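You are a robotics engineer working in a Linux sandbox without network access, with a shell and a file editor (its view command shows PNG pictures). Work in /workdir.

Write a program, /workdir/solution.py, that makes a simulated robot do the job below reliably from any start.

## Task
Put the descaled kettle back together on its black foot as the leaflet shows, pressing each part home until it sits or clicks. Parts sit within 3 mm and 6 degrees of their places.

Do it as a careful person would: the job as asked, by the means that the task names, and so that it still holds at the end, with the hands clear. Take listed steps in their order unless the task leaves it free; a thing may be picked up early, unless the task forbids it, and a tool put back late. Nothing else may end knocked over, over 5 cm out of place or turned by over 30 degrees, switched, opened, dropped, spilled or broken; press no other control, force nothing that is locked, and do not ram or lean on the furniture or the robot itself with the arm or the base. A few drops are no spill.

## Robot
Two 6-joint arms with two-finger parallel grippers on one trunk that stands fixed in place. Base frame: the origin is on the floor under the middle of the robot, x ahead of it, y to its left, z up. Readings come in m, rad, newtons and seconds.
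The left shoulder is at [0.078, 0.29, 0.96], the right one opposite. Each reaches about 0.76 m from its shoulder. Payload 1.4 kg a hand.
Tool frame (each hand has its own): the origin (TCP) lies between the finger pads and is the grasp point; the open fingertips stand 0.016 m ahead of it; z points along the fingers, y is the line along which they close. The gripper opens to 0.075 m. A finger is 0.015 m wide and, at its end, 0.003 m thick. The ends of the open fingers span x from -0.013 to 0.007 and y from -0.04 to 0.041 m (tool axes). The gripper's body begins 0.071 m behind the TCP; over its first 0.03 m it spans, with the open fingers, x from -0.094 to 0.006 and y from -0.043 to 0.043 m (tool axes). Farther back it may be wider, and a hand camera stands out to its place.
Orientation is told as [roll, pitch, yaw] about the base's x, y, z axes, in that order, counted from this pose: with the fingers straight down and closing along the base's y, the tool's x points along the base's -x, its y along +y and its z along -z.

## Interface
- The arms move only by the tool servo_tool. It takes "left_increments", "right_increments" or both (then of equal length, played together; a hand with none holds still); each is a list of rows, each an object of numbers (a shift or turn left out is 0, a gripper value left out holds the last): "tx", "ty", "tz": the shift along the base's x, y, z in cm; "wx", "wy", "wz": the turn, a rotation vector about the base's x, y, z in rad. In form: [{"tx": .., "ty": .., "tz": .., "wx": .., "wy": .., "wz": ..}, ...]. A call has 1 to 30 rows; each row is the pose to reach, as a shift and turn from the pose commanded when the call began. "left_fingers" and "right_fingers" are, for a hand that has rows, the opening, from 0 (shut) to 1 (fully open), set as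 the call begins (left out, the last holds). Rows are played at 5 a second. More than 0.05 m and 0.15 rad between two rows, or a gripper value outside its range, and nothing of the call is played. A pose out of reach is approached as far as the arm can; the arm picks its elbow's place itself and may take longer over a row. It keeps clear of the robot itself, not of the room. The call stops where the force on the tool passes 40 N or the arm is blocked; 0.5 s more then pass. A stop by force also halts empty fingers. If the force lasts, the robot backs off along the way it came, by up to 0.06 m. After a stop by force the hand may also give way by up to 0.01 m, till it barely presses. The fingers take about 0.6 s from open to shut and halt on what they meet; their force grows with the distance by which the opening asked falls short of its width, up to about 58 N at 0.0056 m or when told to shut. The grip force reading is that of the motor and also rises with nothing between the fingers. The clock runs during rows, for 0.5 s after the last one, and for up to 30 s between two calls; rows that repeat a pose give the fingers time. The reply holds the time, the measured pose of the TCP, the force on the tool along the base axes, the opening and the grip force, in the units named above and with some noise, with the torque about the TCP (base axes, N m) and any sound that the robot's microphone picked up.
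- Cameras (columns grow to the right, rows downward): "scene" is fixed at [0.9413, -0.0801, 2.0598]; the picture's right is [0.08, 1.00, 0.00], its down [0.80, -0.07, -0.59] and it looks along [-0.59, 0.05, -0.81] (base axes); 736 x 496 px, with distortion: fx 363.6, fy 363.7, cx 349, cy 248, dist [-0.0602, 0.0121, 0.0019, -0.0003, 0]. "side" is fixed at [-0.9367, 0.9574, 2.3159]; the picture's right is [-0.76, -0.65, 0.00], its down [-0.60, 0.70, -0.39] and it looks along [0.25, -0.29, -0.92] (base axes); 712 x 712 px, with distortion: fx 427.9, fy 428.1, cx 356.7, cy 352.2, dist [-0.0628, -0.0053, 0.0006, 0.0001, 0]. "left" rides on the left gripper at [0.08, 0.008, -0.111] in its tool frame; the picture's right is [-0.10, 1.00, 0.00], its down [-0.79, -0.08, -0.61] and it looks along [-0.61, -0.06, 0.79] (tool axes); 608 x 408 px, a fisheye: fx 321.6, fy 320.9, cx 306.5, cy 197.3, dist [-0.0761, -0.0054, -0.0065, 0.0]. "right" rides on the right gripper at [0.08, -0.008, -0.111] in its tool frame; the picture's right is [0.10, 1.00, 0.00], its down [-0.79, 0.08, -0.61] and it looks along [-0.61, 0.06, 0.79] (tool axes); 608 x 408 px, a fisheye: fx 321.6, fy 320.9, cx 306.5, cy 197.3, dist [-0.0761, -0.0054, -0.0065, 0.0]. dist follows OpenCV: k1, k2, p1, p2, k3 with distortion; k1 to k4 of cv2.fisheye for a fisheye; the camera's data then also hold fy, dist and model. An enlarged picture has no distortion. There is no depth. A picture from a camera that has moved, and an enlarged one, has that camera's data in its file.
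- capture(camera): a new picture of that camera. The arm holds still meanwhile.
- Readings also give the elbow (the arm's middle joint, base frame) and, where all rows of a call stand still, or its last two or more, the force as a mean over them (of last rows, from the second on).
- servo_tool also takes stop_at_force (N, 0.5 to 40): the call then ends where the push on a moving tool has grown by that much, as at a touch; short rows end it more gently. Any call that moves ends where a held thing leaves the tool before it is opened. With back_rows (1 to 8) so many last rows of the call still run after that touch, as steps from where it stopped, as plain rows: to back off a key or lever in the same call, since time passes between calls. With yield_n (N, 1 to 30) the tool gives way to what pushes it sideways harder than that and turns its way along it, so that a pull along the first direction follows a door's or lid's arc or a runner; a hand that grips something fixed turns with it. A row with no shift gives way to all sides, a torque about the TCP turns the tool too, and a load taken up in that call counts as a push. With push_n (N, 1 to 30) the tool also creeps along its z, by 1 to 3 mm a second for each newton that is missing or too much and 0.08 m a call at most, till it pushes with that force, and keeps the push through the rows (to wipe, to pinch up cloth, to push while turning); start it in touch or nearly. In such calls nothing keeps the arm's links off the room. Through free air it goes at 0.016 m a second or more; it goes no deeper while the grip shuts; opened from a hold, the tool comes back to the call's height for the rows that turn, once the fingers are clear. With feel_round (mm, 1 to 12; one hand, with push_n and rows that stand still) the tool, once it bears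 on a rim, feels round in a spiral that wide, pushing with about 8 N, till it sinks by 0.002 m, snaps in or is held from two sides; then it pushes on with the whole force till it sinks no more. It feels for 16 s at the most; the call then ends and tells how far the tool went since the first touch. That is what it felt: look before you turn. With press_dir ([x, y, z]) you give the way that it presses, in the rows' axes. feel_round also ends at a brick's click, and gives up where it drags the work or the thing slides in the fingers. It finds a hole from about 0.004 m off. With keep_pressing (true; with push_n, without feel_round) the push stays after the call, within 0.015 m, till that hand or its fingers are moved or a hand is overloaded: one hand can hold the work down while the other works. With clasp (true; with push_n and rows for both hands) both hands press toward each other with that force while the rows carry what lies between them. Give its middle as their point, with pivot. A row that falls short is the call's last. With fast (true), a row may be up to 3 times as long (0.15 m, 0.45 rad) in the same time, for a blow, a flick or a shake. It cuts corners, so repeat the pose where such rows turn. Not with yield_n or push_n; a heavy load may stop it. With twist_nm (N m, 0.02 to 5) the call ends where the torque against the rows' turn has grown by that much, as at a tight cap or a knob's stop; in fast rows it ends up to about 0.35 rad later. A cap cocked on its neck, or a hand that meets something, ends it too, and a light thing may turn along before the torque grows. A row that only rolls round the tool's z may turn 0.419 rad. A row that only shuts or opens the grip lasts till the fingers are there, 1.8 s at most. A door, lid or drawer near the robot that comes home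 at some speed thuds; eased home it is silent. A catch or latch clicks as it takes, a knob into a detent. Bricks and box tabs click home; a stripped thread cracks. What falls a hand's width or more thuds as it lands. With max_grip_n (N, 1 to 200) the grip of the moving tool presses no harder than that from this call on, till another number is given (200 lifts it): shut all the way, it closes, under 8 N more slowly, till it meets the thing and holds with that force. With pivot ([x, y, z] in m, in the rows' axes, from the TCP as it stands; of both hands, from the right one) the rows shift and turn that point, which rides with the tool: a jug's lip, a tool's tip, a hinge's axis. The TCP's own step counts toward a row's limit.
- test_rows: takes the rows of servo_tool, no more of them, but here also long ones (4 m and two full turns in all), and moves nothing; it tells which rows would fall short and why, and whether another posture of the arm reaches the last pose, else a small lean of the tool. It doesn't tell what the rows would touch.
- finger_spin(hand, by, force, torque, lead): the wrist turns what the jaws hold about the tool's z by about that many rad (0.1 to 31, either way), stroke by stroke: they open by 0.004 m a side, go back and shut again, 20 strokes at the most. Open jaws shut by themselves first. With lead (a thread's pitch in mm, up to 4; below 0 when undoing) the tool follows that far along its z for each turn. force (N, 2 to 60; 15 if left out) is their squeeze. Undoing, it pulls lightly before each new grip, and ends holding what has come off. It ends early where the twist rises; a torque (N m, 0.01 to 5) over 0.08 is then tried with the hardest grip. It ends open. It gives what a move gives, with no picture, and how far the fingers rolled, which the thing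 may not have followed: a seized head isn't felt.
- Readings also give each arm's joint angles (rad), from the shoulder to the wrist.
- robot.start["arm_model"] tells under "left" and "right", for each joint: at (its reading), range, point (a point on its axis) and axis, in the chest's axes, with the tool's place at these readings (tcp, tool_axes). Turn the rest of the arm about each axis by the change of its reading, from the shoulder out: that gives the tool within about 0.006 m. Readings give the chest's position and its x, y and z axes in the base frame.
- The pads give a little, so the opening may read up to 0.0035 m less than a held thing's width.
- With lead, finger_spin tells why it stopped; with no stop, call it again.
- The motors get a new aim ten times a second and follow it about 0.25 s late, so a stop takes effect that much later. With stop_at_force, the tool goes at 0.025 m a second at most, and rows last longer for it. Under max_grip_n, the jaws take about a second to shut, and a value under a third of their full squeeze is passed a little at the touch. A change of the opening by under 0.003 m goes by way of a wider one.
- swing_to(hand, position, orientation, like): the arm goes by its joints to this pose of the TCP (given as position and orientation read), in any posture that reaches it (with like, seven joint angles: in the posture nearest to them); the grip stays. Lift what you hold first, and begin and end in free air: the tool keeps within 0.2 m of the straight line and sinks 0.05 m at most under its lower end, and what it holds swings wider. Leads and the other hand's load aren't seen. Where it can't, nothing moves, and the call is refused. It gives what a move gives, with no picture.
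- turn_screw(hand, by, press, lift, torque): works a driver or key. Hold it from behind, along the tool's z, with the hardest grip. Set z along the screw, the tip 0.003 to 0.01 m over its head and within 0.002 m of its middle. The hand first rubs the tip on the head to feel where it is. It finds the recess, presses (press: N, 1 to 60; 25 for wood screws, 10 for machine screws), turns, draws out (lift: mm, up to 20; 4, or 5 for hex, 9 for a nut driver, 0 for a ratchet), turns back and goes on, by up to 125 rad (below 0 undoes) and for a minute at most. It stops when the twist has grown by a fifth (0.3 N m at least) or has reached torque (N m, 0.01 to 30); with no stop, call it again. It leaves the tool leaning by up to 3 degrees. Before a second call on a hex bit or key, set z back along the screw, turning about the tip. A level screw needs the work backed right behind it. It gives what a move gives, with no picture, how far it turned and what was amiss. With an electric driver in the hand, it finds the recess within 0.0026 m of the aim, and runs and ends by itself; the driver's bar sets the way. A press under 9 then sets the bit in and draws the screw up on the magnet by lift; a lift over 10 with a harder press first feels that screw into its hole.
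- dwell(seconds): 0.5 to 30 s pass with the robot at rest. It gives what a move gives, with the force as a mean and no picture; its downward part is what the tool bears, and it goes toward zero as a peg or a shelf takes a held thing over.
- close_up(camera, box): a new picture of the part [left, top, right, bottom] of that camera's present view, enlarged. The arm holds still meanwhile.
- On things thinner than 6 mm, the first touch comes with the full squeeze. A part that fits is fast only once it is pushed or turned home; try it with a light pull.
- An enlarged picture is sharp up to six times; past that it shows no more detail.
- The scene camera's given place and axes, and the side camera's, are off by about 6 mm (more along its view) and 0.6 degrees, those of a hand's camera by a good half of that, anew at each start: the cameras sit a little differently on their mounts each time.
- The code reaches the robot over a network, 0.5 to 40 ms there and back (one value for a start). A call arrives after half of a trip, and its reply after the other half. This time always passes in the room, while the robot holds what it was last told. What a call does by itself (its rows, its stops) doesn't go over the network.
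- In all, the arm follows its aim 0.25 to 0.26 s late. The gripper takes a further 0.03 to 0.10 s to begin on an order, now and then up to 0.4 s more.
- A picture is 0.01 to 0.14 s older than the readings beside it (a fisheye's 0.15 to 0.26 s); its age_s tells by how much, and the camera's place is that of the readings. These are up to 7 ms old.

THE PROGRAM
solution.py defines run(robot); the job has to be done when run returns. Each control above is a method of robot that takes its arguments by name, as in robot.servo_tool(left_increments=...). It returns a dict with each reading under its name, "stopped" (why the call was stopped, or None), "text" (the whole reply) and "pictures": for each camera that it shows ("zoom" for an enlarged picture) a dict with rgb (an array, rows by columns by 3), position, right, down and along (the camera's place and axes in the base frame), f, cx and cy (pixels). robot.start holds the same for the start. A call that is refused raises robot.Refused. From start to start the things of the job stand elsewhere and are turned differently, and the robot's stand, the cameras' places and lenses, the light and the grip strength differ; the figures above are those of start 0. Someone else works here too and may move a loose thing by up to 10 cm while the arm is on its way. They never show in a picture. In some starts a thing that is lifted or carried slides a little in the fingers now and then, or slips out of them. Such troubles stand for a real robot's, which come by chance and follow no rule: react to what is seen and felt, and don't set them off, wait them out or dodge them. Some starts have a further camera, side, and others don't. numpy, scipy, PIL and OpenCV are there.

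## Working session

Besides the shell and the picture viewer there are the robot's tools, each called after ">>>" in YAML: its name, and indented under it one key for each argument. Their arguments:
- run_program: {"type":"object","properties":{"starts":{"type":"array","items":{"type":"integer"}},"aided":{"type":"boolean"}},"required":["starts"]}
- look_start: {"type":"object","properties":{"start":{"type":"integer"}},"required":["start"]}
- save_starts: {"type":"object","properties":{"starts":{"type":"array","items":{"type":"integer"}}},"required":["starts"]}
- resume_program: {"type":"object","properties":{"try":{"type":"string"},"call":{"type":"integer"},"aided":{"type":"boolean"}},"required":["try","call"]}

Start 0 reads:
time_s: 0.0
left_position: [0.3001, 0.1486, 0.9914]
left_orientation: [0.005, -0.007, -0.002]
left_contact_force: [-0.6, 0.8, -0.3]
left_torque: [0.0, -0.01, -0.01]
left_gripper_width: 0.075
left_grasp_force: 0.1
left_joint angles: [0.494, 0.188, 0.0, 1.573, 1.377, 1.578, 0.492]
left_elbow: [0.1208, 0.267, 1.2191]
right_position: [0.2621, -0.4606, 0.9661]
right_orientation: [-0.007, 0.012, -0.001]
right_contact_force: [0.3, 0.1, 0.2]
right_torque: [0.02, 0.0, -0.02]
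right_gripper_width: 0.075
right_grasp_force: 0.0
right_joint angles: [-0.572, 0.089, 0.0, 1.789, 1.269, 1.583, -0.571]
right_elbow: [0.097, -0.3239, 1.2231]
chest position: [-0.0, 0.0001, 0.9601]
chest axes: [[1.0, 0.0004, 0.0], [-0.0004, 1.0, 0.0], [0.0, 0.0, 1.0]]
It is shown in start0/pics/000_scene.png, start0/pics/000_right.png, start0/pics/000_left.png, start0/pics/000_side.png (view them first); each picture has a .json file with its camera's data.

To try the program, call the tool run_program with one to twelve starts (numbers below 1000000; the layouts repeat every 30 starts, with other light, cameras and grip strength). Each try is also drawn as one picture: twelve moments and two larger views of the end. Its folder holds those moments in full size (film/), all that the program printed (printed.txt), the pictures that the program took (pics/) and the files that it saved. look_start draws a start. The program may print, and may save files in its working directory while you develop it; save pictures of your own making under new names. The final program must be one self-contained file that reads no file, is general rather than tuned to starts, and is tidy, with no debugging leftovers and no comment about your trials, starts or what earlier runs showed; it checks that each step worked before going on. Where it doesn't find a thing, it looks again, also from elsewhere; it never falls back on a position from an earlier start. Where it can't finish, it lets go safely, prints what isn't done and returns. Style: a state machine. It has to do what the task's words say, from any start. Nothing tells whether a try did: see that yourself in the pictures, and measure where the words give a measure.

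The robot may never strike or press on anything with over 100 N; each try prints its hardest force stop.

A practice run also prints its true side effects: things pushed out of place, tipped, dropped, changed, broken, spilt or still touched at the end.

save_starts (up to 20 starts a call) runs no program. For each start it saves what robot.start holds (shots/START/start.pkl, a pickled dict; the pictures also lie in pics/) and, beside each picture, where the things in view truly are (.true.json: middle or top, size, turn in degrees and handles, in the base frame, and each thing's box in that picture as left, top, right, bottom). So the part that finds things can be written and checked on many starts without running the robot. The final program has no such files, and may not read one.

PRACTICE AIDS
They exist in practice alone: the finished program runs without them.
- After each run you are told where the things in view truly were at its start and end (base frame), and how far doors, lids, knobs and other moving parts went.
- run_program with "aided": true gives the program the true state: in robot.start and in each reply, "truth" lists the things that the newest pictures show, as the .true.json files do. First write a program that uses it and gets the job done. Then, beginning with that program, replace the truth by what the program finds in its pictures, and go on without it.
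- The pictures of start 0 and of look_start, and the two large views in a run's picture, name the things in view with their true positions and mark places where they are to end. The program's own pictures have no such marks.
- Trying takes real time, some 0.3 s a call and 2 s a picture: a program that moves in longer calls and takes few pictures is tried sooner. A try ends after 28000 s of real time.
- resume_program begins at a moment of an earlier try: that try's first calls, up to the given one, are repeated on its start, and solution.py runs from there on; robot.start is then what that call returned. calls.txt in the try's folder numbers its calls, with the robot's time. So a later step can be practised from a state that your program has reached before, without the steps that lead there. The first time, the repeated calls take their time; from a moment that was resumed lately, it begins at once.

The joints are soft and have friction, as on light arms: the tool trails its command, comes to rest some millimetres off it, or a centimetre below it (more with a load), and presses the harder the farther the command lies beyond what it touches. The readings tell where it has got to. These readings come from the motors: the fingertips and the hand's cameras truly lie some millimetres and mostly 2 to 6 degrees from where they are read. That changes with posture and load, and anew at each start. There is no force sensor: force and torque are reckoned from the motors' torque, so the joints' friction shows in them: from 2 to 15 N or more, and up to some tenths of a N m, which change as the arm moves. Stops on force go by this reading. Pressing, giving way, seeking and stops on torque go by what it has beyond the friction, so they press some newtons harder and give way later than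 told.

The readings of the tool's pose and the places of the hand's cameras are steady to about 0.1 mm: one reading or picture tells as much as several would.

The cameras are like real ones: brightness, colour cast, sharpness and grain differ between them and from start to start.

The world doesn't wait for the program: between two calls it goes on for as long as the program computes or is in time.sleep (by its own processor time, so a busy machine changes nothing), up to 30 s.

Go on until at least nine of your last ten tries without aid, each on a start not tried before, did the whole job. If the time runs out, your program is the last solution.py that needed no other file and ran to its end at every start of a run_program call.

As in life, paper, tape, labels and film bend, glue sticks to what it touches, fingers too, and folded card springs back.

```bash
cd /workdir; ls -laR . | head -50; for f in start0/pics/*.json; do echo $f; cat $f; echo; done; nproc; free -g; python3 -V; pip list 2>/dev/null
```

```text
.:
total 16
drwxr-xr-x  4 agent agent 4096 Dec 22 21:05 .
drwxr-xr-x 22 root  root  4096 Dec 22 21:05 ..
drwxr-xr-x  2 agent agent 4096 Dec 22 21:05 pics
drwxr-xr-x  3 agent agent 4096 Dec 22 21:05 start0

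./pics:
total 8
drwxr-xr-x 2 agent agent 4096 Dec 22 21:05 .
drwxr-xr-x 4 agent agent 4096 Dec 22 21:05 ..

./start0:
total 12
drwxr-xr-x 3 agent agent 4096 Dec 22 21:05 .
drwxr-xr-x 4 agent agent 4096 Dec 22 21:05 ..
drwxr-xr-x 2 agent agent 4096 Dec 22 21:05 pics

./start0/pics:
total 1868
drwxr-xr-x 2 agent agent   4096 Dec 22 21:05 .
drwxr-xr-x 3 agent agent   4096 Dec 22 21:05 ..
-rw-r--r-- 1 agent agent    272 Jan  1  1970 000_left.json
-rw-r--r-- 1 agent agent 362262 Jan  1  1970 000_left.png
-rw-r--r-- 1 agent agent    275 Jan  1  1970 000_right.json
-rw-r--r-- 1 agent agent 366478 Jan  1  1970 000_right.png
-rw-r--r-- 1 agent agent    277 Jan  1  1970 000_scene.json
-rw-r--r-- 1 agent agent 476716 Jan  1  1970 000_scene.png
-rw-r--r-- 1 agent agent    277 Jan  1  1970 000_side.json
-rw-r--r-- 1 agent agent 674510 Jan  1  1970 000_side.png
start0/pics/000_left.json
{"position": [0.2184, 0.1569, 1.1015], "right": [0.098, 0.9952, 0.0061], "down": [0.7834, -0.081, 0.6162], "along": [0.6137, -0.0556, -0.7876], "f": 321.6, "cx": 306.5, "cy": 197.3, "fy": 320.9, "dist": [-0.0761, -0.0054, -0.0065, 0.0], "model": "fisheye", "age_s": 0.227}
start0/pics/000_right.json
{"position": [0.1835, -0.4674, 1.0778], "right": [-0.0982, 0.9951, -0.0056], "down": [0.7945, 0.0819, 0.6017], "along": [0.5992, 0.0546, -0.7987], "f": 321.6, "cx": 306.5, "cy": 197.3, "fy": 320.9, "dist": [-0.0761, -0.0054, -0.0065, 0.0], "model": "fisheye", "age_s": 0.246}
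start0/pics/000_scene.json
{"position": [0.9413, -0.0801, 2.0598], "right": [0.0811, 0.9967, 0.0], "down": [0.8028, -0.0653, -0.5927], "along": [-0.5907, 0.0481, -0.8054], "f": 363.6, "cx": 349.0, "cy": 248.0, "fy": 363.7, "dist": [-0.0602, 0.0121, 0.0019, -0.0003, 0], "model": "radial", "age_s": 0.101}
start0/pics/000_side.json
{"position": [-0.9367, 0.9574, 2.3159], "right": [-0.7561, -0.6545, 0.0], "down": [-0.603, 0.6966, -0.3887], "along": [0.2544, -0.2939, -0.9214], "f": 427.9, "cx": 356.7, "cy": 352.2, "fy": 428.1, "dist": [-0.0628, -0.0053, 0.0006, 0.0001, 0], "model": "radial", "age_s": 0.12}
2
               total        used        free      shared  buff/cache   available
Mem:               3           0           3           0           0           3
Swap:              0           0           0
Python 3.13.15
```

View /workdir/start0/pics/000_scene.png

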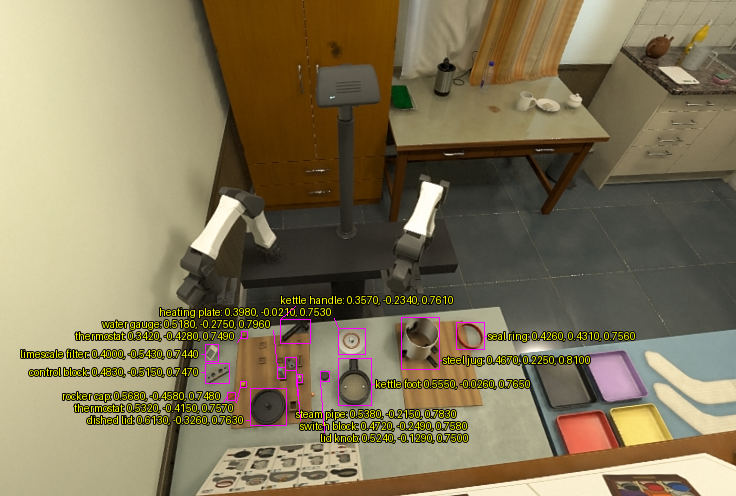

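View /workdir/start0/pics/000_right.png

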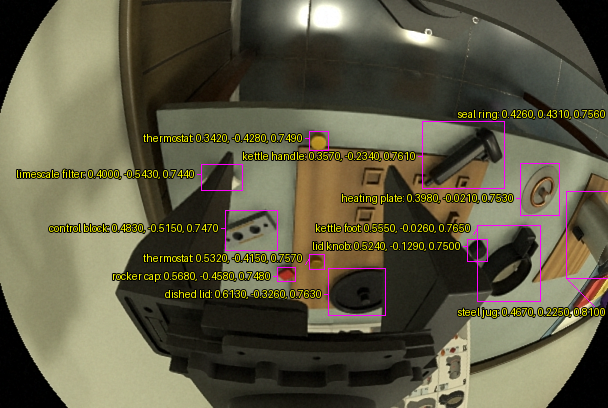

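View /workdir/start0/pics/000_left.png

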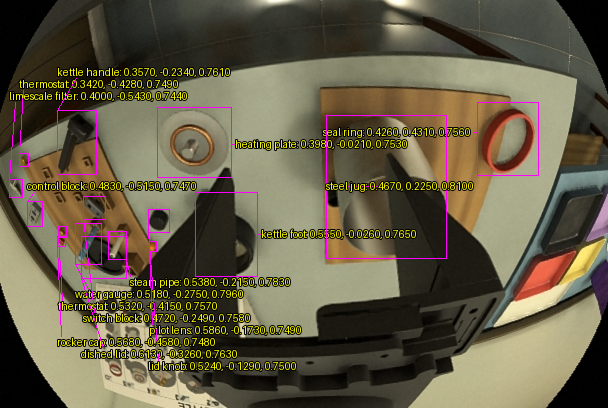

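View /workdir/start0/pics/000_side.png

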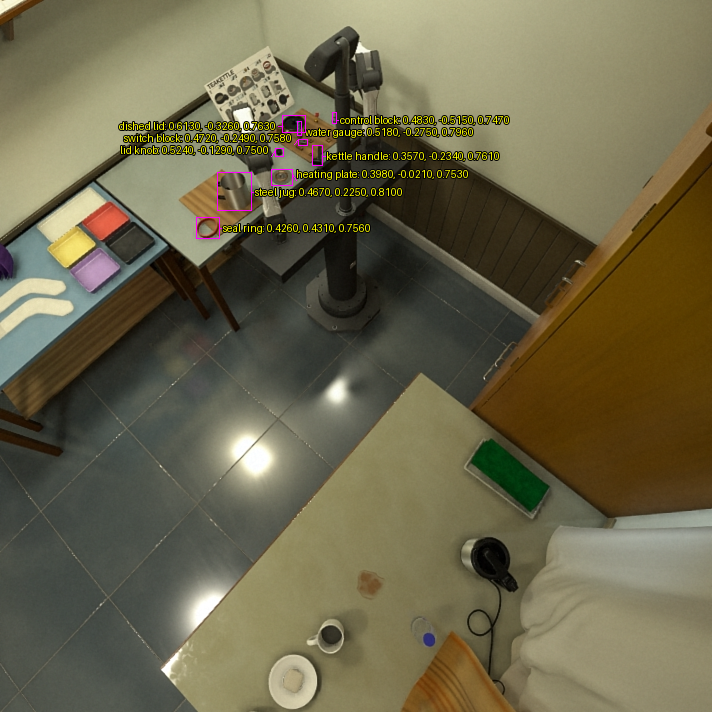

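>>> save_starts:
  starts: [0,1,2,3,4,5,6,7,8,9,10,11,12,13,14,15,16,17,18,19]

```text
shots/0: start.pkl, pics/000_scene.true.json, pics/000_right.true.json, pics/000_left.true.json, pics/000_side.true.json
shots/1: start.pkl, pics/000_scene.true.json, pics/000_right.true.json, pics/000_left.true.json, pics/000_side.true.json
shots/2: start.pkl, pics/000_scene.true.json, pics/000_right.true.json, pics/000_left.true.json, pics/000_side.true.json
shots/3: start.pkl, pics/000_scene.true.json, pics/000_right.true.json, pics/000_left.true.json, pics/000_side.true.json
shots/4: start.pkl, pics/000_scene.true.json, pics/000_right.true.json, pics/000_left.true.json, pics/000_side.true.json
shots/5: start.pkl, pics/000_scene.true.json, pics/000_right.true.json, pics/000_left.true.json, pics/000_side.true.json
shots/6: start.pkl, pics/000_scene.true.json, pics/000_right.true.json, pics/000_left.true.json, pics/000_side.true.json
shots/7: start.pkl, pics/000_scene.true.json, pics/000_right.true.json, pics/000_left.true.json, pics/000_side.true.json
shots/8: start.pkl, pics/000_scene.true.json, pics/000_right.true.json, pics/000_left.true.json, pics/000_side.true.json
shots/9: start.pkl, pics/000_scene.true.json, pics/000_right.true.json, pics/000_left.true.json, pics/000_side.true.json
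shots/10: start.pkl, pics/000_scene.true.json, pics/000_right.true.json, pics/000_left.true.json, pics/000_side.true.json
shots/11: start.pkl, pics/000_scene.true.json, pics/000_right.true.json, pics/000_left.true.json, pics/000_side.true.json
shots/12: start.pkl, pics/000_scene.true.json, pics/000_right.true.json, pics/000_left.true.json, pics/000_side.true.json
shots/13: start.pkl, pics/000_scene.true.json, pics/000_right.true.json, pics/000_left.true.json, pics/000_side.true.json
shots/14: start.pkl, pics/000_scene.true.json, pics/000_right.true.json, pics/000_left.true.json, pics/000_side.true.json
shots/15: start.pkl, pics/000_scene.true.json, pics/000_right.true.json, pics/000_left.true.json, pics/000_side.true.json
shots/16: start.pkl, pics/000_scene.true.json, pics/000_right.true.json, pics/000_left.true.json, pics/000_side.true.json
shots/17: start.pkl, pics/000_scene.true.json, pics/000_right.true.json, pics/000_left.true.json, pics/000_side.true.json
shots/18: start.pkl, pics/000_scene.true.json, pics/000_right.true.json, pics/000_left.true.json, pics/000_side.true.json
shots/19: start.pkl, pics/000_scene.true.json, pics/000_right.true.json, pics/000_left.true.json, pics/000_side.true.json
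```

```bash
cd /workdir; ls shots/0/pics; python3 -c "
import json
for t in json.load(open('shots/0/pics/000_scene.true.json')).items() if isinstance(json.load(open('shots/0/pics/000_scene.true.json')),dict) else json.load(open('shots/0/pics/000_scene.true.json')): print(t)
"; python3 -c "
import pickle
d=pickle.load(open('shots/0/start.pkl','rb'))
for k,v in d.items():
    if k=='pictures':
        for c,p in v.items(): print(c,{a:(b if a!='rgb' else b.shape) for a,b in p.items()})
    else: print(k,v)
"; python3 -c "
import cv2,numpy,scipy,PIL;print(cv2.__version__,numpy.__version__,scipy.__version__,PIL.__version__)"; python3 -c "import torch"; python3 -c "import numba";python3 -c "import matplotlib"; python3 -c "import sklearn"; which gcc cc g++ clang; df -h /workdir /tmp
```

```text
000_left.json
000_left.png
000_left.true.json
000_right.json
000_right.png
000_right.true.json
000_scene.json
000_scene.png
000_scene.true.json
000_side.json
000_side.png
000_side.true.json
('time_s', 0.0)
('things', [{'name': 'kettle foot', 'centre': [0.555, -0.026, 0.765], 'size': [0.158, 0.115, 0.05], 'yaw': 176.0, 'tilt': 0, 'foot_top_z': [0.74, 0.79], 'box': [338, 358, 371, 405]}, {'name': 'control block', 'centre': [0.483, -0.515, 0.747], 'size': [0.03, 0.078, 0.014], 'yaw': -151.0, 'tilt': 0, 'foot_top_z': [0.74, 0.754], 'box': [205, 363, 229, 383]}, {'name': 'heating plate', 'centre': [0.398, -0.021, 0.753], 'size': [0.103, 0.103, 0.026], 'yaw': -92.0, 'tilt': 0, 'foot_top_z': [0.74, 0.766], 'box': [338, 328, 365, 354]}, {'name': 'seal ring', 'centre': [0.426, 0.431, 0.756], 'size': [0.103, 0.103, 0.018], 'yaw': -108.0, 'tilt': 8, 'foot_top_z': [0.738, 0.773], 'box': [456, 322, 484, 349]}, {'name': 'limescale filter', 'centre': [0.4, -0.543, 0.744], 'size': [0.02, 0.034, 0.05],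 'yaw': 139.0, 'tilt': 67, 'foot_top_z': [0.725, 0.763], 'box': [205, 344, 218, 361]}, {'name': 'steam pipe', 'centre': [0.538, -0.215, 0.783], 'size': [0.011, 0.011, 0.07], 'yaw': -90.0, 'tilt': 0, 'foot_top_z': [0.748, 0.818], 'box': [296, 374, 302, 382]}, {'name': 'water gauge', 'centre': [0.518, -0.275, 0.796], 'size': [0.013, 0.013, 0.096], 'yaw': -90.0, 'tilt': 0, 'foot_top_z': [0.748, 0.844], 'box': [277, 367, 285, 378]}, {'name': 'thermostat', 'centre': [0.342, -0.428, 0.749], 'size': [0.019, 0.019, 0.018], 'yaw': 129.0, 'tilt': 0, 'foot_top_z': [0.74, 0.758], 'box': [241, 331, 247, 338]}, {'name': 'thermostat', 'centre': [0.532, -0.415, 0.757], 'size': [0.019, 0.019, 0.018], 'yaw': 121.0, 'tilt': 0, 'foot_top_z': [0.748, 0.766], 'box': [240, 381, 246, 387]}, {'name': 'steel jug', 'centre': [0.467, 0.225, 0.81], 'size': [0.163, 0.138, 0.125], 'yaw': 32.0, 'tilt': 0, 'foot_top_z': [0.748, 0.873], 'box': [401, 317, 439, 369]}, {'name': 'kettle handle', 'centre': [0.357, -0.234, 0.761], 'size': [0.046, 0.028, 0.119], 'yaw': -138.0, 'tilt': 95, 'foot_top_z': [0.739, 0.782], 'box': [280, 319, 310, 343]}, {'name': 'switch block', 'centre': [0.472, -0.249, 0.758], 'size': [0.042, 0.024, 0.021], 'yaw': -153.0, 'tilt': 0, 'foot_top_z': [0.748, 0.769], 'box': [285, 357, 296, 370]}, {'name': 'pilot lens', 'centre': [0.586, -0.173, 0.749], 'size': [0.012, 0.012, 0.019], 'yaw': 149.0, 'tilt': 0, 'foot_top_z': [0.74, 0.758]}, {'name': 'rocker cap', 'centre': [0.568, -0.458, 0.748], 'size': [0.022, 0.019, 0.017], 'yaw': -52.0, 'tilt': 0, 'foot_top_z': [0.74, 0.757], 'box': [227, 392, 235, 400]}, {'name': 'dished lid', 'centre': [0.613, -0.326, 0.763], 'size': [0.119, 0.119, 0.03], 'yaw': -177.0, 'tilt': 0, 'foot_top_z': [0.748, 0.778], 'box': [250, 388, 286, 425]}, {'name': 'lid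 knob', 'centre': [0.524, -0.129, 0.75], 'size': [0.032, 0.032, 0.021], 'yaw': -39.0, 'tilt': 0, 'foot_top_z': [0.74, 0.761], 'box': [320, 371, 329, 381]}])
stopped None
text time_s: 0.0
left_position: [0.3001, 0.1486, 0.9914]
left_orientation: [0.005, -0.007, -0.002]
left_contact_force: [-0.6, 0.8, -0.3]
left_torque: [0.0, -0.01, -0.01]
left_gripper_width: 0.075
left_grasp_force: 0.1
left_joint angles: [0.494, 0.188, 0.0, 1.573, 1.377, 1.578, 0.492]
left_elbow: [0.1208, 0.267, 1.2191]
right_position: [0.2621, -0.4606, 0.9661]
right_orientation: [-0.007, 0.012, -0.001]
right_contact_force: [0.3, 0.1, 0.2]
right_torque: [0.02, 0.0, -0.02]
right_gripper_width: 0.075
right_grasp_force: 0.0
right_joint angles: [-0.572, 0.089, 0.0, 1.789, 1.269, 1.583, -0.571]
right_elbow: [0.097, -0.3239, 1.2231]
chest position: [-0.0, 0.0001, 0.9601]
chest axes: [[1.0, 0.0004, 0.0], [-0.0004, 1.0, 0.0], [0.0, 0.0, 1.0]]
time_s 0.0
left_position [0.3001, 0.1486, 0.9914]
left_orientation [0.005, -0.007, -0.002]
left_contact_force [-0.6, 0.8, -0.3]
left_torque [0.0, -0.01, -0.01]
left_gripper_width 0.075
left_grasp_force 0.1
left_joint angles [0.494, 0.188, 0.0, 1.573, 1.377, 1.578, 0.492]
left_elbow [0.1208, 0.267, 1.2191]
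right_position [0.2621, -0.4606, 0.9661]
right_orientation [-0.007, 0.012, -0.001]
right_contact_force [0.3, 0.1, 0.2]
right_torque [0.02, 0.0, -0.02]
right_gripper_width 0.075
right_grasp_force 0.0
right_joint angles [-0.572, 0.089, 0.0, 1.789, 1.269, 1.583, -0.571]
right_elbow [0.097, -0.3239, 1.2231]
chest position [-0.0, 0.0001, 0.9601]
chest axes [[1.0, 0.0004, 0.0], [-0.0004, 1.0, 0.0], [0.0, 0.0, 1.0]]
scene {'position': array([ 0.9413, -0.0801,  2.0598]), 'right': array([0.0811, 0.9967, 0.    ]), 'down': array([ 0.8028, -0.0653, -0.5927]), 'along': array([-0.5907,  0.0481, -0.8054]), 'f': 363.6, 'cx': 349.0, 'cy': 248.0, 'fy': 363.7, 'dist': array([-0.0602,  0.0121,  0.0019, -0.0003,  0.    ]), 'model': 'radial', 'age_s': 0.101, 'rgb': (496, 736, 3)}
right {'position': array([ 0.1835, -0.4674,  1.0778]), 'right': array([-0.0982,  0.9951, -0.0056]), 'down': array([0.7945, 0.0819, 0.6017]), 'along': array([ 0.5992,  0.0546, -0.7987]), 'f': 321.6, 'cx': 306.5, 'cy': 197.3, 'fy': 320.9, 'dist': array([-0.0761, -0.0054, -0.0065,  0.    ]), 'model': 'fisheye', 'age_s': 0.246, 'rgb': (408, 608, 3)}
left {'position': array([0.2184, 0.1569, 1.1015]), 'right': array([0.098 , 0.9952, 0.0061]), 'down': array([ 0.7834, -0.081 ,  0.6162]), 'along': array([ 0.6137, -0.0556, -0.7876]), 'f': 321.6, 'cx': 306.5, 'cy': 197.3, 'fy': 320.9, 'dist': array([-0.0761, -0.0054, -0.0065,  0.    ]), 'model': 'fisheye', 'age_s': 0.227, 'rgb': (408, 608, 3)}
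side {'position': array([-0.9367,  0.9574,  2.3159]), 'right': array([-0.7561, -0.6545,  0.    ]), 'down': array([-0.603 ,  0.6966, -0.3887]), 'along': array([ 0.2544, -0.2939, -0.9214]), 'f': 427.9, 'cx': 356.7, 'cy': 352.2, 'fy': 428.1, 'dist': array([-0.0628, -0.0053,  0.0006,  0.0001,  0.    ]), 'model': 'radial', 'age_s': 0.12, 'rgb': (712, 712, 3)}
arm_model {'left': {'at': [0.49428, 0.1885, 0.0, 1.57254, 1.37724, 1.57865, 0.49148], 'range': [[-2.58309, 3.01942], [-1.53589, 2.05949], [0.0, 0.0], [0.03491, 3.05433], [-1.53589, 1.53589], [0.03491, 3.10669], [-2.05949, 2.05949]], 'point': [[0.06, 0.3, -0.0409], [0.0776, 0.2905, 0.0], [0.0776, 0.2905, 0.0], [0.1211, 0.267, 0.2593], [0.3429, 0.1475, 0.2719], [0.3779, 0.1287, 0.198], [0.3434, 0.1476, 0.1626]], 'axis': [[0.0, 0.0, -1.0], [0.4744, 0.8803, 0.0], [0.0, 0.0, 0.0], [0.4744, 0.8803, 0.0], [0.4744, 0.8803, 0.0], [0.8803, -0.4744, 0.0033], [-0.0067, -0.0053, 1.0]], 'slides': [False, False, False, False, False, False, False], 'tcp': [0.3003, 0.1484, 0.0313], 'tool_axes': [[-1.0, 0.0028, -0.0066], [0.0028, 1.0, 0.0053], [0.0067, 0.0053, -1.0]]}, 'right': {'at': [-0.57177, 0.08971, 0.0, 1.78896, 1.26885, 1.58354, -0.5702], 'range': [[-2.58309, 3.01942], [-1.53589, 2.05949], [0.0, 0.0], [0.03491, 3.05433], [-1.53589, 1.53589], [0.03491, 3.10669], [-2.05949, 2.05949]], 'point': [[0.06, -0.3, -0.0409], [0.0768, -0.3108, 0.0], [0.0768, -0.3108, 0.0], [0.0967, -0.3236, 0.2629], [0.3083, -0.4598, 0.2459], [0.3412, -0.4809, 0.1717], [0.3075, -0.4598, 0.1366]], 'axis': [[0.0, 0.0, 1.0], [0.5412, 0.8409, 0.0], [0.0, 0.0, 0.0], [0.5412, 0.8409, 0.0], [0.5412, 0.8409, 0.0], [-0.8409, 0.5412, 0.0058], [-0.0117, -0.0075, -0.9999]], 'slides': [False, False, False, False, False, False, False], 'tcp': [0.262, -0.4608, 0.0061], 'tool_axes':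 [[-0.9999, 0.0016, 0.0117], [0.0015, 1.0, -0.0075], [-0.0117, -0.0075, -0.9999]]}}
4.12.0 2.3.5 1.16.1 12.3.0
Filesystem      Size  Used Avail Use% Mounted on
/dev/vda        252G  1.5G   80G   2% /
/dev/vda        252G  1.5G   80G   2% /Traceback (most recent call last):
  File "<string>", line 1, in <module>
    import torch
ModuleNotFoundError: No module named 'torch'
Traceback (most recent call last):
  File "<string>", line 1, in <module>
    import numba
ModuleNotFoundError: No module named 'numba'
Traceback (most recent call last):
  File "<string>", line 1, in <module>
    import matplotlib
ModuleNotFoundError: No module named 'matplotlib'
Traceback (most recent call last):
  File "<string>", line 1, in <module>
    import sklearn
ModuleNotFoundError: No module named 'sklearn'
which: no gcc in (/usr/local/sbin:/usr/local/bin:/usr/sbin:/usr/bin:/sbin:/bin)
which: no cc in (/usr/local/sbin:/usr/local/bin:/usr/sbin:/usr/bin:/sbin:/bin)
which: no g++ in (/usr/local/sbin:/usr/local/bin:/usr/sbin:/usr/bin:/sbin:/bin)
which: no clang in (/usr/local/sbin:/usr/local/bin:/usr/sbin:/usr/bin:/sbin:/bin)
```

```bash
cd /workdir; cat > solution.py <<'E'
def run(robot):
    print(robot.start.get("truth"))
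    print([a for a in dir(robot) if not a.startswith('_')])
    r=robot.close_up(camera="side", box=[195,35,305,135]); print(r["text"]); print({k:(v if k!='rgb' else v.shape) for k,v in r["pictures"]["zoom"].items()})
    r=robot.close_up(camera="scene", box=[190,430,370,496])
    r=robot.close_up(camera="scene", box=[190,310,340,430])
    r=robot.close_up(camera="scene", box=[320,310,490,420])
    print(r["text"]); print({k:(v if k!='rgb' else v.shape) for k,v in r["pictures"]["zoom"].items()})
    r=robot.close_up(camera="left", box=[140,100,260,180])
    print(r["text"]); print({k:(v if k!='rgb' else v.shape) for k,v in r["pictures"]["zoom"].items()})
    r=robot.servo_tool(left_increments=[{"tx":2*i,"ty":-2*i} for i in range(1,10)])
    print(r["text"], r.keys(), r["pictures"].keys())
    print(r.get("truth"))
E
```

```text
(no output)
```

>>> run_program:
  starts: [0]
  aided: true

```text
start 0: the program ran to its end; ended at 2 s after 6 calls; force stops 0; side effects: none; picture: runs/002_start0/film.png
truly, at the start (base frame, m): kettle foot middle [0.555, -0.026, 0.765], turned 176.0 degrees; control block middle [0.483, -0.515, 0.747], turned -151.0 degrees; heating plate middle [0.398, -0.021, 0.753], turned -92.0 degrees; seal ring middle [0.426, 0.431, 0.756], turned -108.0 degrees; limescale filter middle [0.4, -0.543, 0.744], turned 139.0 degrees; steam pipe middle [0.538, -0.215, 0.783], turned -90.0 degrees; water gauge middle [0.518, -0.275, 0.796], turned -90.0 degrees; thermostat middle [0.342, -0.428, 0.749], turned 129.0 degrees; thermostat middle [0.532, -0.415, 0.757], turned 121.0 degrees; steel jug middle [0.467, 0.225, 0.81], turned 32.0 degrees; kettle handle middle [0.357, -0.234, 0.761], turned -138.0 degrees; switch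 block middle [0.472, -0.249, 0.758], turned -153.0 degrees; pilot lens middle [0.586, -0.173, 0.749], turned 149.0 degrees; rocker cap middle [0.568, -0.458, 0.748], turned -52.0 degrees; dished lid middle [0.613, -0.326, 0.763], turned -177.0 degrees; lid knob middle [0.524, -0.129, 0.75], turned -39.0 degrees
truly, at the end (base frame, m): kettle foot middle [0.555, -0.026, 0.765], turned 176.0 degrees; control block middle [0.483, -0.515, 0.747], turned -151.0 degrees; heating plate middle [0.398, -0.021, 0.753], turned -92.0 degrees; seal ring middle [0.426, 0.431, 0.756], turned -108.0 degrees; limescale filter middle [0.4, -0.543, 0.744], turned 139.0 degrees; steam pipe middle [0.538, -0.215, 0.783], turned -90.0 degrees; water gauge middle [0.518, -0.275, 0.796], turned -90.0 degrees; thermostat middle [0.342, -0.428, 0.749], turned 129.0 degrees; thermostat middle [0.532, -0.415, 0.757], turned 121.0 degrees; steel jug middle [0.467, 0.225, 0.81], turned 32.0 degrees; kettle handle middle [0.357, -0.234, 0.761], turned -138.0 degrees; switch block middle [0.472, -0.249, 0.758], turned -153.0 degrees; pilot lens middle [0.586, -0.173, 0.749], turned 149.0 degrees; rocker cap middle [0.568, -0.458, 0.748], turned -52.0 degrees; dished lid middle [0.613, -0.326, 0.763], turned -177.0 degrees; lid knob middle [0.524, -0.129, 0.75], turned -39.0 degrees
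t_gripper_width', 'right_grasp_force', 'right_joint angles', 'right_elbow', "left joints allow a turn about the tool's z of", 'chest position', 'chest axes', 'truth', 'pictures']) dict_keys([])
[{'name': 'kettle foot', 'centre': [0.555, -0.026, 0.765], 'size': [0.158, 0.115, 0.05], 'yaw': 176.0, 'tilt': 0, 'foot_top_z': [0.74, 0.79]}, {'name': 'control block', 'centre': [0.483, -0.515, 0.747], 'size': [0.03, 0.078, 0.014], 'yaw': -151.0, 'tilt': 0, 'foot_top_z': [0.74, 0.754]}, {'name': 'heating plate', 'centre': [0.398, -0.021, 0.753], 'size': [0.103, 0.103, 0.026], 'yaw': -92.0, 'tilt': 0, 'foot_top_z': [0.74, 0.766]}, {'name': 'seal ring', 'centre': [0.426, 0.431, 0.756], 'size': [0.103, 0.103, 0.018], 'yaw': -108.0, 'tilt': 8, 'foot_top_z': [0.738, 0.773]}, {'name': 'limescale filter', 'centre': [0.4, -0.543, 0.744], 'size': [0.02, 0.034, 0.05], 'yaw': 139.0, 'tilt': 67, 'foot_top_z': [0.725, 0.763]}, {'name': 'steam pipe', 'centre': [0.538, -0.215, 0.783], 'size': [0.011, 0.011, 0.07], 'yaw': -90.0, 'tilt': 0, 'foot_top_z': [0.748, 0.818]}, {'name': 'water gauge', 'centre': [0.518, -0.275, 0.796], 'size': [0.013, 0.013, 0.096], 'yaw': -90.0, 'tilt': 0, 'foot_top_z': [0.748, 0.844]}, {'name': 'thermostat', 'centre': [0.342, -0.428, 0.749], 'size': [0.019, 0.019, 0.018], 'yaw': 129.0, 'tilt': 0, 'foot_top_z': [0.74, 0.758]}, {'name': 'thermostat', 'centre': [0.532, -0.415, 0.757], 'size': [0.019, 0.019, 0.018], 'yaw': 121.0, 'tilt': 0, 'foot_top_z': [0.748, 0.766]}, {'name': 'steel jug', 'centre': [0.467, 0.225, 0.81], 'size': [0.163, 0.138, 0.125], 'yaw': 32.0, 'tilt': 0, 'foot_top_z': [0.748, 0.873]}, {'name': 'kettle handle', 'centre': [0.357, -0.234, 0.761], 'size': [0.046, 0.028, 0.119], 'yaw': -138.0, 'tilt': 95, 'foot_top_z': [0.739, 0.782]}, {'name': 'switch block',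 'centre': [0.472, -0.249, 0.758], 'size': [0.042, 0.024, 0.021], 'yaw': -153.0, 'tilt': 0, 'foot_top_z': [0.748, 0.769]}, {'name': 'pilot lens', 'centre': [0.586, -0.173, 0.749], 'size': [0.012, 0.012, 0.019], 'yaw': 149.0, 'tilt': 0, 'foot_top_z': [0.74, 0.758]}, {'name': 'rocker cap', 'centre': [0.568, -0.458, 0.748], 'size': [0.022, 0.019, 0.017], 'yaw': -52.0, 'tilt': 0, 'foot_top_z': [0.74, 0.757]}, {'name': 'dished lid', 'centre': [0.613, -0.326, 0.763], 'size': [0.119, 0.119, 0.03], 'yaw': -177.0, 'tilt': 0, 'foot_top_z': [0.748, 0.778]}, {'name': 'lid knob', 'centre': [0.524, -0.129, 0.75], 'size': [0.032, 0.032, 0.021], 'yaw': -39.0, 'tilt': 0, 'foot_top_z': [0.74, 0.761]}]
```

```bash
cd /workdir; ls -R runs; cat runs/002_start0/printed.txt | cut -c1-1200; cat runs/002_start0/calls.txt
```

```text
runs:
002_start0

runs/002_start0:
calls.txt
film
film.png
pics
printed.txt
solution.py

runs/002_start0/film:
00_0s.png
01_0s.png
02_0s.png
03_0s.png
04_0s.png
05_0s.png
06_2s.png
07_2s.png
08_2s.png
09_2s.png
10_2s.png
11_2s.png

runs/002_start0/pics:
000_left.json
000_left.png
000_right.json
000_right.png
000_scene.json
000_scene.png
000_side.json
000_side.png
001_zoom.json
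001_zoom.png
002_zoom.json
002_zoom.png
003_zoom.json
003_zoom.png
004_zoom.json
004_zoom.png
005_zoom.json
005_zoom.png
[{'name': 'kettle foot', 'centre': [0.555, -0.026, 0.765], 'size': [0.158, 0.115, 0.05], 'yaw': 176.0, 'tilt': 0, 'foot_top_z': [0.74, 0.79]}, {'name': 'control block', 'centre': [0.483, -0.515, 0.747], 'size': [0.03, 0.078, 0.014], 'yaw': -151.0, 'tilt': 0, 'foot_top_z': [0.74, 0.754]}, {'name': 'heating plate', 'centre': [0.398, -0.021, 0.753], 'size': [0.103, 0.103, 0.026], 'yaw': -92.0, 'tilt': 0, 'foot_top_z': [0.74, 0.766]}, {'name': 'seal ring', 'centre': [0.426, 0.431, 0.756], 'size': [0.103, 0.103, 0.018], 'yaw': -108.0, 'tilt': 8, 'foot_top_z': [0.738, 0.773]}, {'name': 'limescale filter', 'centre': [0.4, -0.543, 0.744], 'size': [0.02, 0.034, 0.05], 'yaw': 139.0, 'tilt': 67, 'foot_top_z': [0.725, 0.763]}, {'name': 'steam pipe', 'centre': [0.538, -0.215, 0.783], 'size': [0.011, 0.011, 0.07], 'yaw': -90.0, 'tilt': 0, 'foot_top_z': [0.748, 0.818]}, {'name': 'water gauge', 'centre': [0.518, -0.275, 0.796], 'size': [0.013, 0.013, 0.096], 'yaw': -90.0, 'tilt': 0, 'foot_top_z': [0.748, 0.844]}, {'name': 'thermostat', 'centre': [0.342, -0.428, 0.749], 'size': [0.019, 0.019, 0.018], 'yaw': 129.0, 'tilt': 0, 'foot_top_z': [0.74, 0.758]}, {'name': 'thermostat', 'centre': [0.532, -0.
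['Refused', 'start']
6.03 times; it has an f, cx and cy of its own
{'position': array([-0.9367,  0.9574,  2.3159]), 'right': array([-0.7561, -0.6545,  0.    ]), 'down': array([-0.603 ,  0.6966, -0.3887]), 'along': array([ 0.2544, -0.2939, -0.9214]), 'f': 2581.8, 'cx': 1030.1, 'cy': 2033.9, 'age_s': 0.114, 'rgb': (712, 712, 3)}
4.25 times; it has an f, cx and cy of its own
{'position': array([ 0.9413, -0.0801,  2.0598]), 'right': array([0.0811, 0.9967, 0.    ]), 'down': array([ 0.8028, -0.0653, -0.5927]), 'along': array([-0.5907,  0.0481, -0.8054]), 'f': 1545.3, 'cx': 124.3, 'cy': -254.5, 'age_s': 0.114, 'rgb': (499, 736, 3)}
4.04 times; it has an f, cx and cy of its own
{'position': array([0.2185, 0.1569, 1.1015]), 'right': array([0.098 , 0.9952, 0.0063]), 'down': array([ 0.7834, -0.0811,  0.6163]), 'along': array([ 0.6138, -0.0555, -0.7876]), 'f': 1298.5, 'cx': 797.5, 'cy': 572.7, 'age_s': 0.213, 'rgb': (608, 608, 3)}
time_s: 1.7
left_position: [0.3691, 0.0814, 0.9923]
left_orientation: [-0.002, -0.016, -0.003]
left_contact_force: [4.6, -1.8, 1.9]
left_torque: [0.06, 0.05, -0.02]
left_gripper_width: 0.075
left_grasp_force: 0.0
left_joint angles: [0.557, 0.581, 0.0, 1.018, 1.527, 1.578, 0.553]
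left_elbow: [0.2, 0.2128, 1.1809]
left hand out of reach, approached as far as the arm can: row 4 (row 4: joint 4 at its end (1 is at the shoulder); short by 0.017 m and 0.0 rad)
right_position: [0.262, -0.4605, 0.9661]
right_orientation: [-0.007, 0.012, 0.0]
right_contact_force: [0.1, 0.1, -0.1]
right_torque: [-0.01, -0.05, 0.03]
right_gripper_width: 0.075
right_grasp_force: 0.0
right_joint angles: [-0.571, 0.089, 0.0, 1.789, 1.269, 1.583, -0.571]
right_elbow: [0.097, -0.3239, 1.2231]
left joints allow a turn about the tool's z of: [0.175, -1.396]
chest position: [-0.0, 0.0001, 0.9601]
chest axes: [[1.0, 0.0, 0.0], [0.0, 1.0, 0.0], [0.0, 0.0, 1.0]] dict_keys(['stopped', 'text', 'time_s', 'left_position', 'left_orientation', 'left_contact_force', 'left_torque', 'left_gripper_width', 'left_grasp_force', 'left_joint angles', 'left_elbow', 'left hand out of reach, approached as far as the arm can', 'right_position', 'right_orientation', 'right_contact_force', 'right_torque', 'right_gripper_width', 'right_grasp_force', 'right_joint angles', 'right_elbow', "left joints allow a turn about the tool's z of", 'chest position', 'chest axes', 'truth', 'pictures']) dict_keys([])
[{'name': 'kettle foot', 'centre': [0.555, -0.026, 0.765], 'size': [0.158, 0.115, 0.05], 'yaw': 176.0, 'tilt': 0, 'foot_top_z': [0.74, 0.79]}, {'name': 'control block', 'centre': [0.483, -0.515, 0.747], 'size': [0.03, 0.078, 0.014], 'yaw': -151.0, 'tilt': 0, 'foot_top_z': [0.74, 0.754]}, {'name': 'heating plate', 'centre': [0.398, -0.021, 0.753], 'size': [0.103, 0.103, 0.026], 'yaw': -92.0, 'tilt': 0, 'foot_top_z': [0.74, 0.766]}, {'name': 'seal ring', 'centre': [0.426, 0.431, 0.756], 'size': [0.103, 0.103, 0.018], 'yaw': -108.0, 'tilt': 8, 'foot_top_z': [0.738, 0.773]}, {'name': 'limescale filter', 'centre':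 [0.4, -0.543, 0.744], 'size': [0.02, 0.034, 0.05], 'yaw': 139.0, 'tilt': 67, 'foot_top_z': [0.725, 0.763]}, {'name': 'steam pipe', 'centre': [0.538, -0.215, 0.783], 'size': [0.011, 0.011, 0.07], 'yaw': -90.0, 'tilt': 0, 'foot_top_z': [0.748, 0.818]}, {'name': 'water gauge', 'centre': [0.518, -0.275, 0.796], 'size': [0.013, 0.013, 0.096], 'yaw': -90.0, 'tilt': 0, 'foot_top_z': [0.748, 0.844]}, {'name': 'thermostat', 'centre': [0.342, -0.428, 0.749], 'size': [0.019, 0.019, 0.018], 'yaw': 129.0, 'tilt': 0, 'foot_top_z': [0.74, 0.758]}, {'name': 'thermostat', 'centre': [0.532, -0.
1 0.1 s close_up
2 0.1 s close_up
3 0.1 s close_up
4 0.2 s close_up
5 0.2 s close_up
6 1.7 s servo_tool
```

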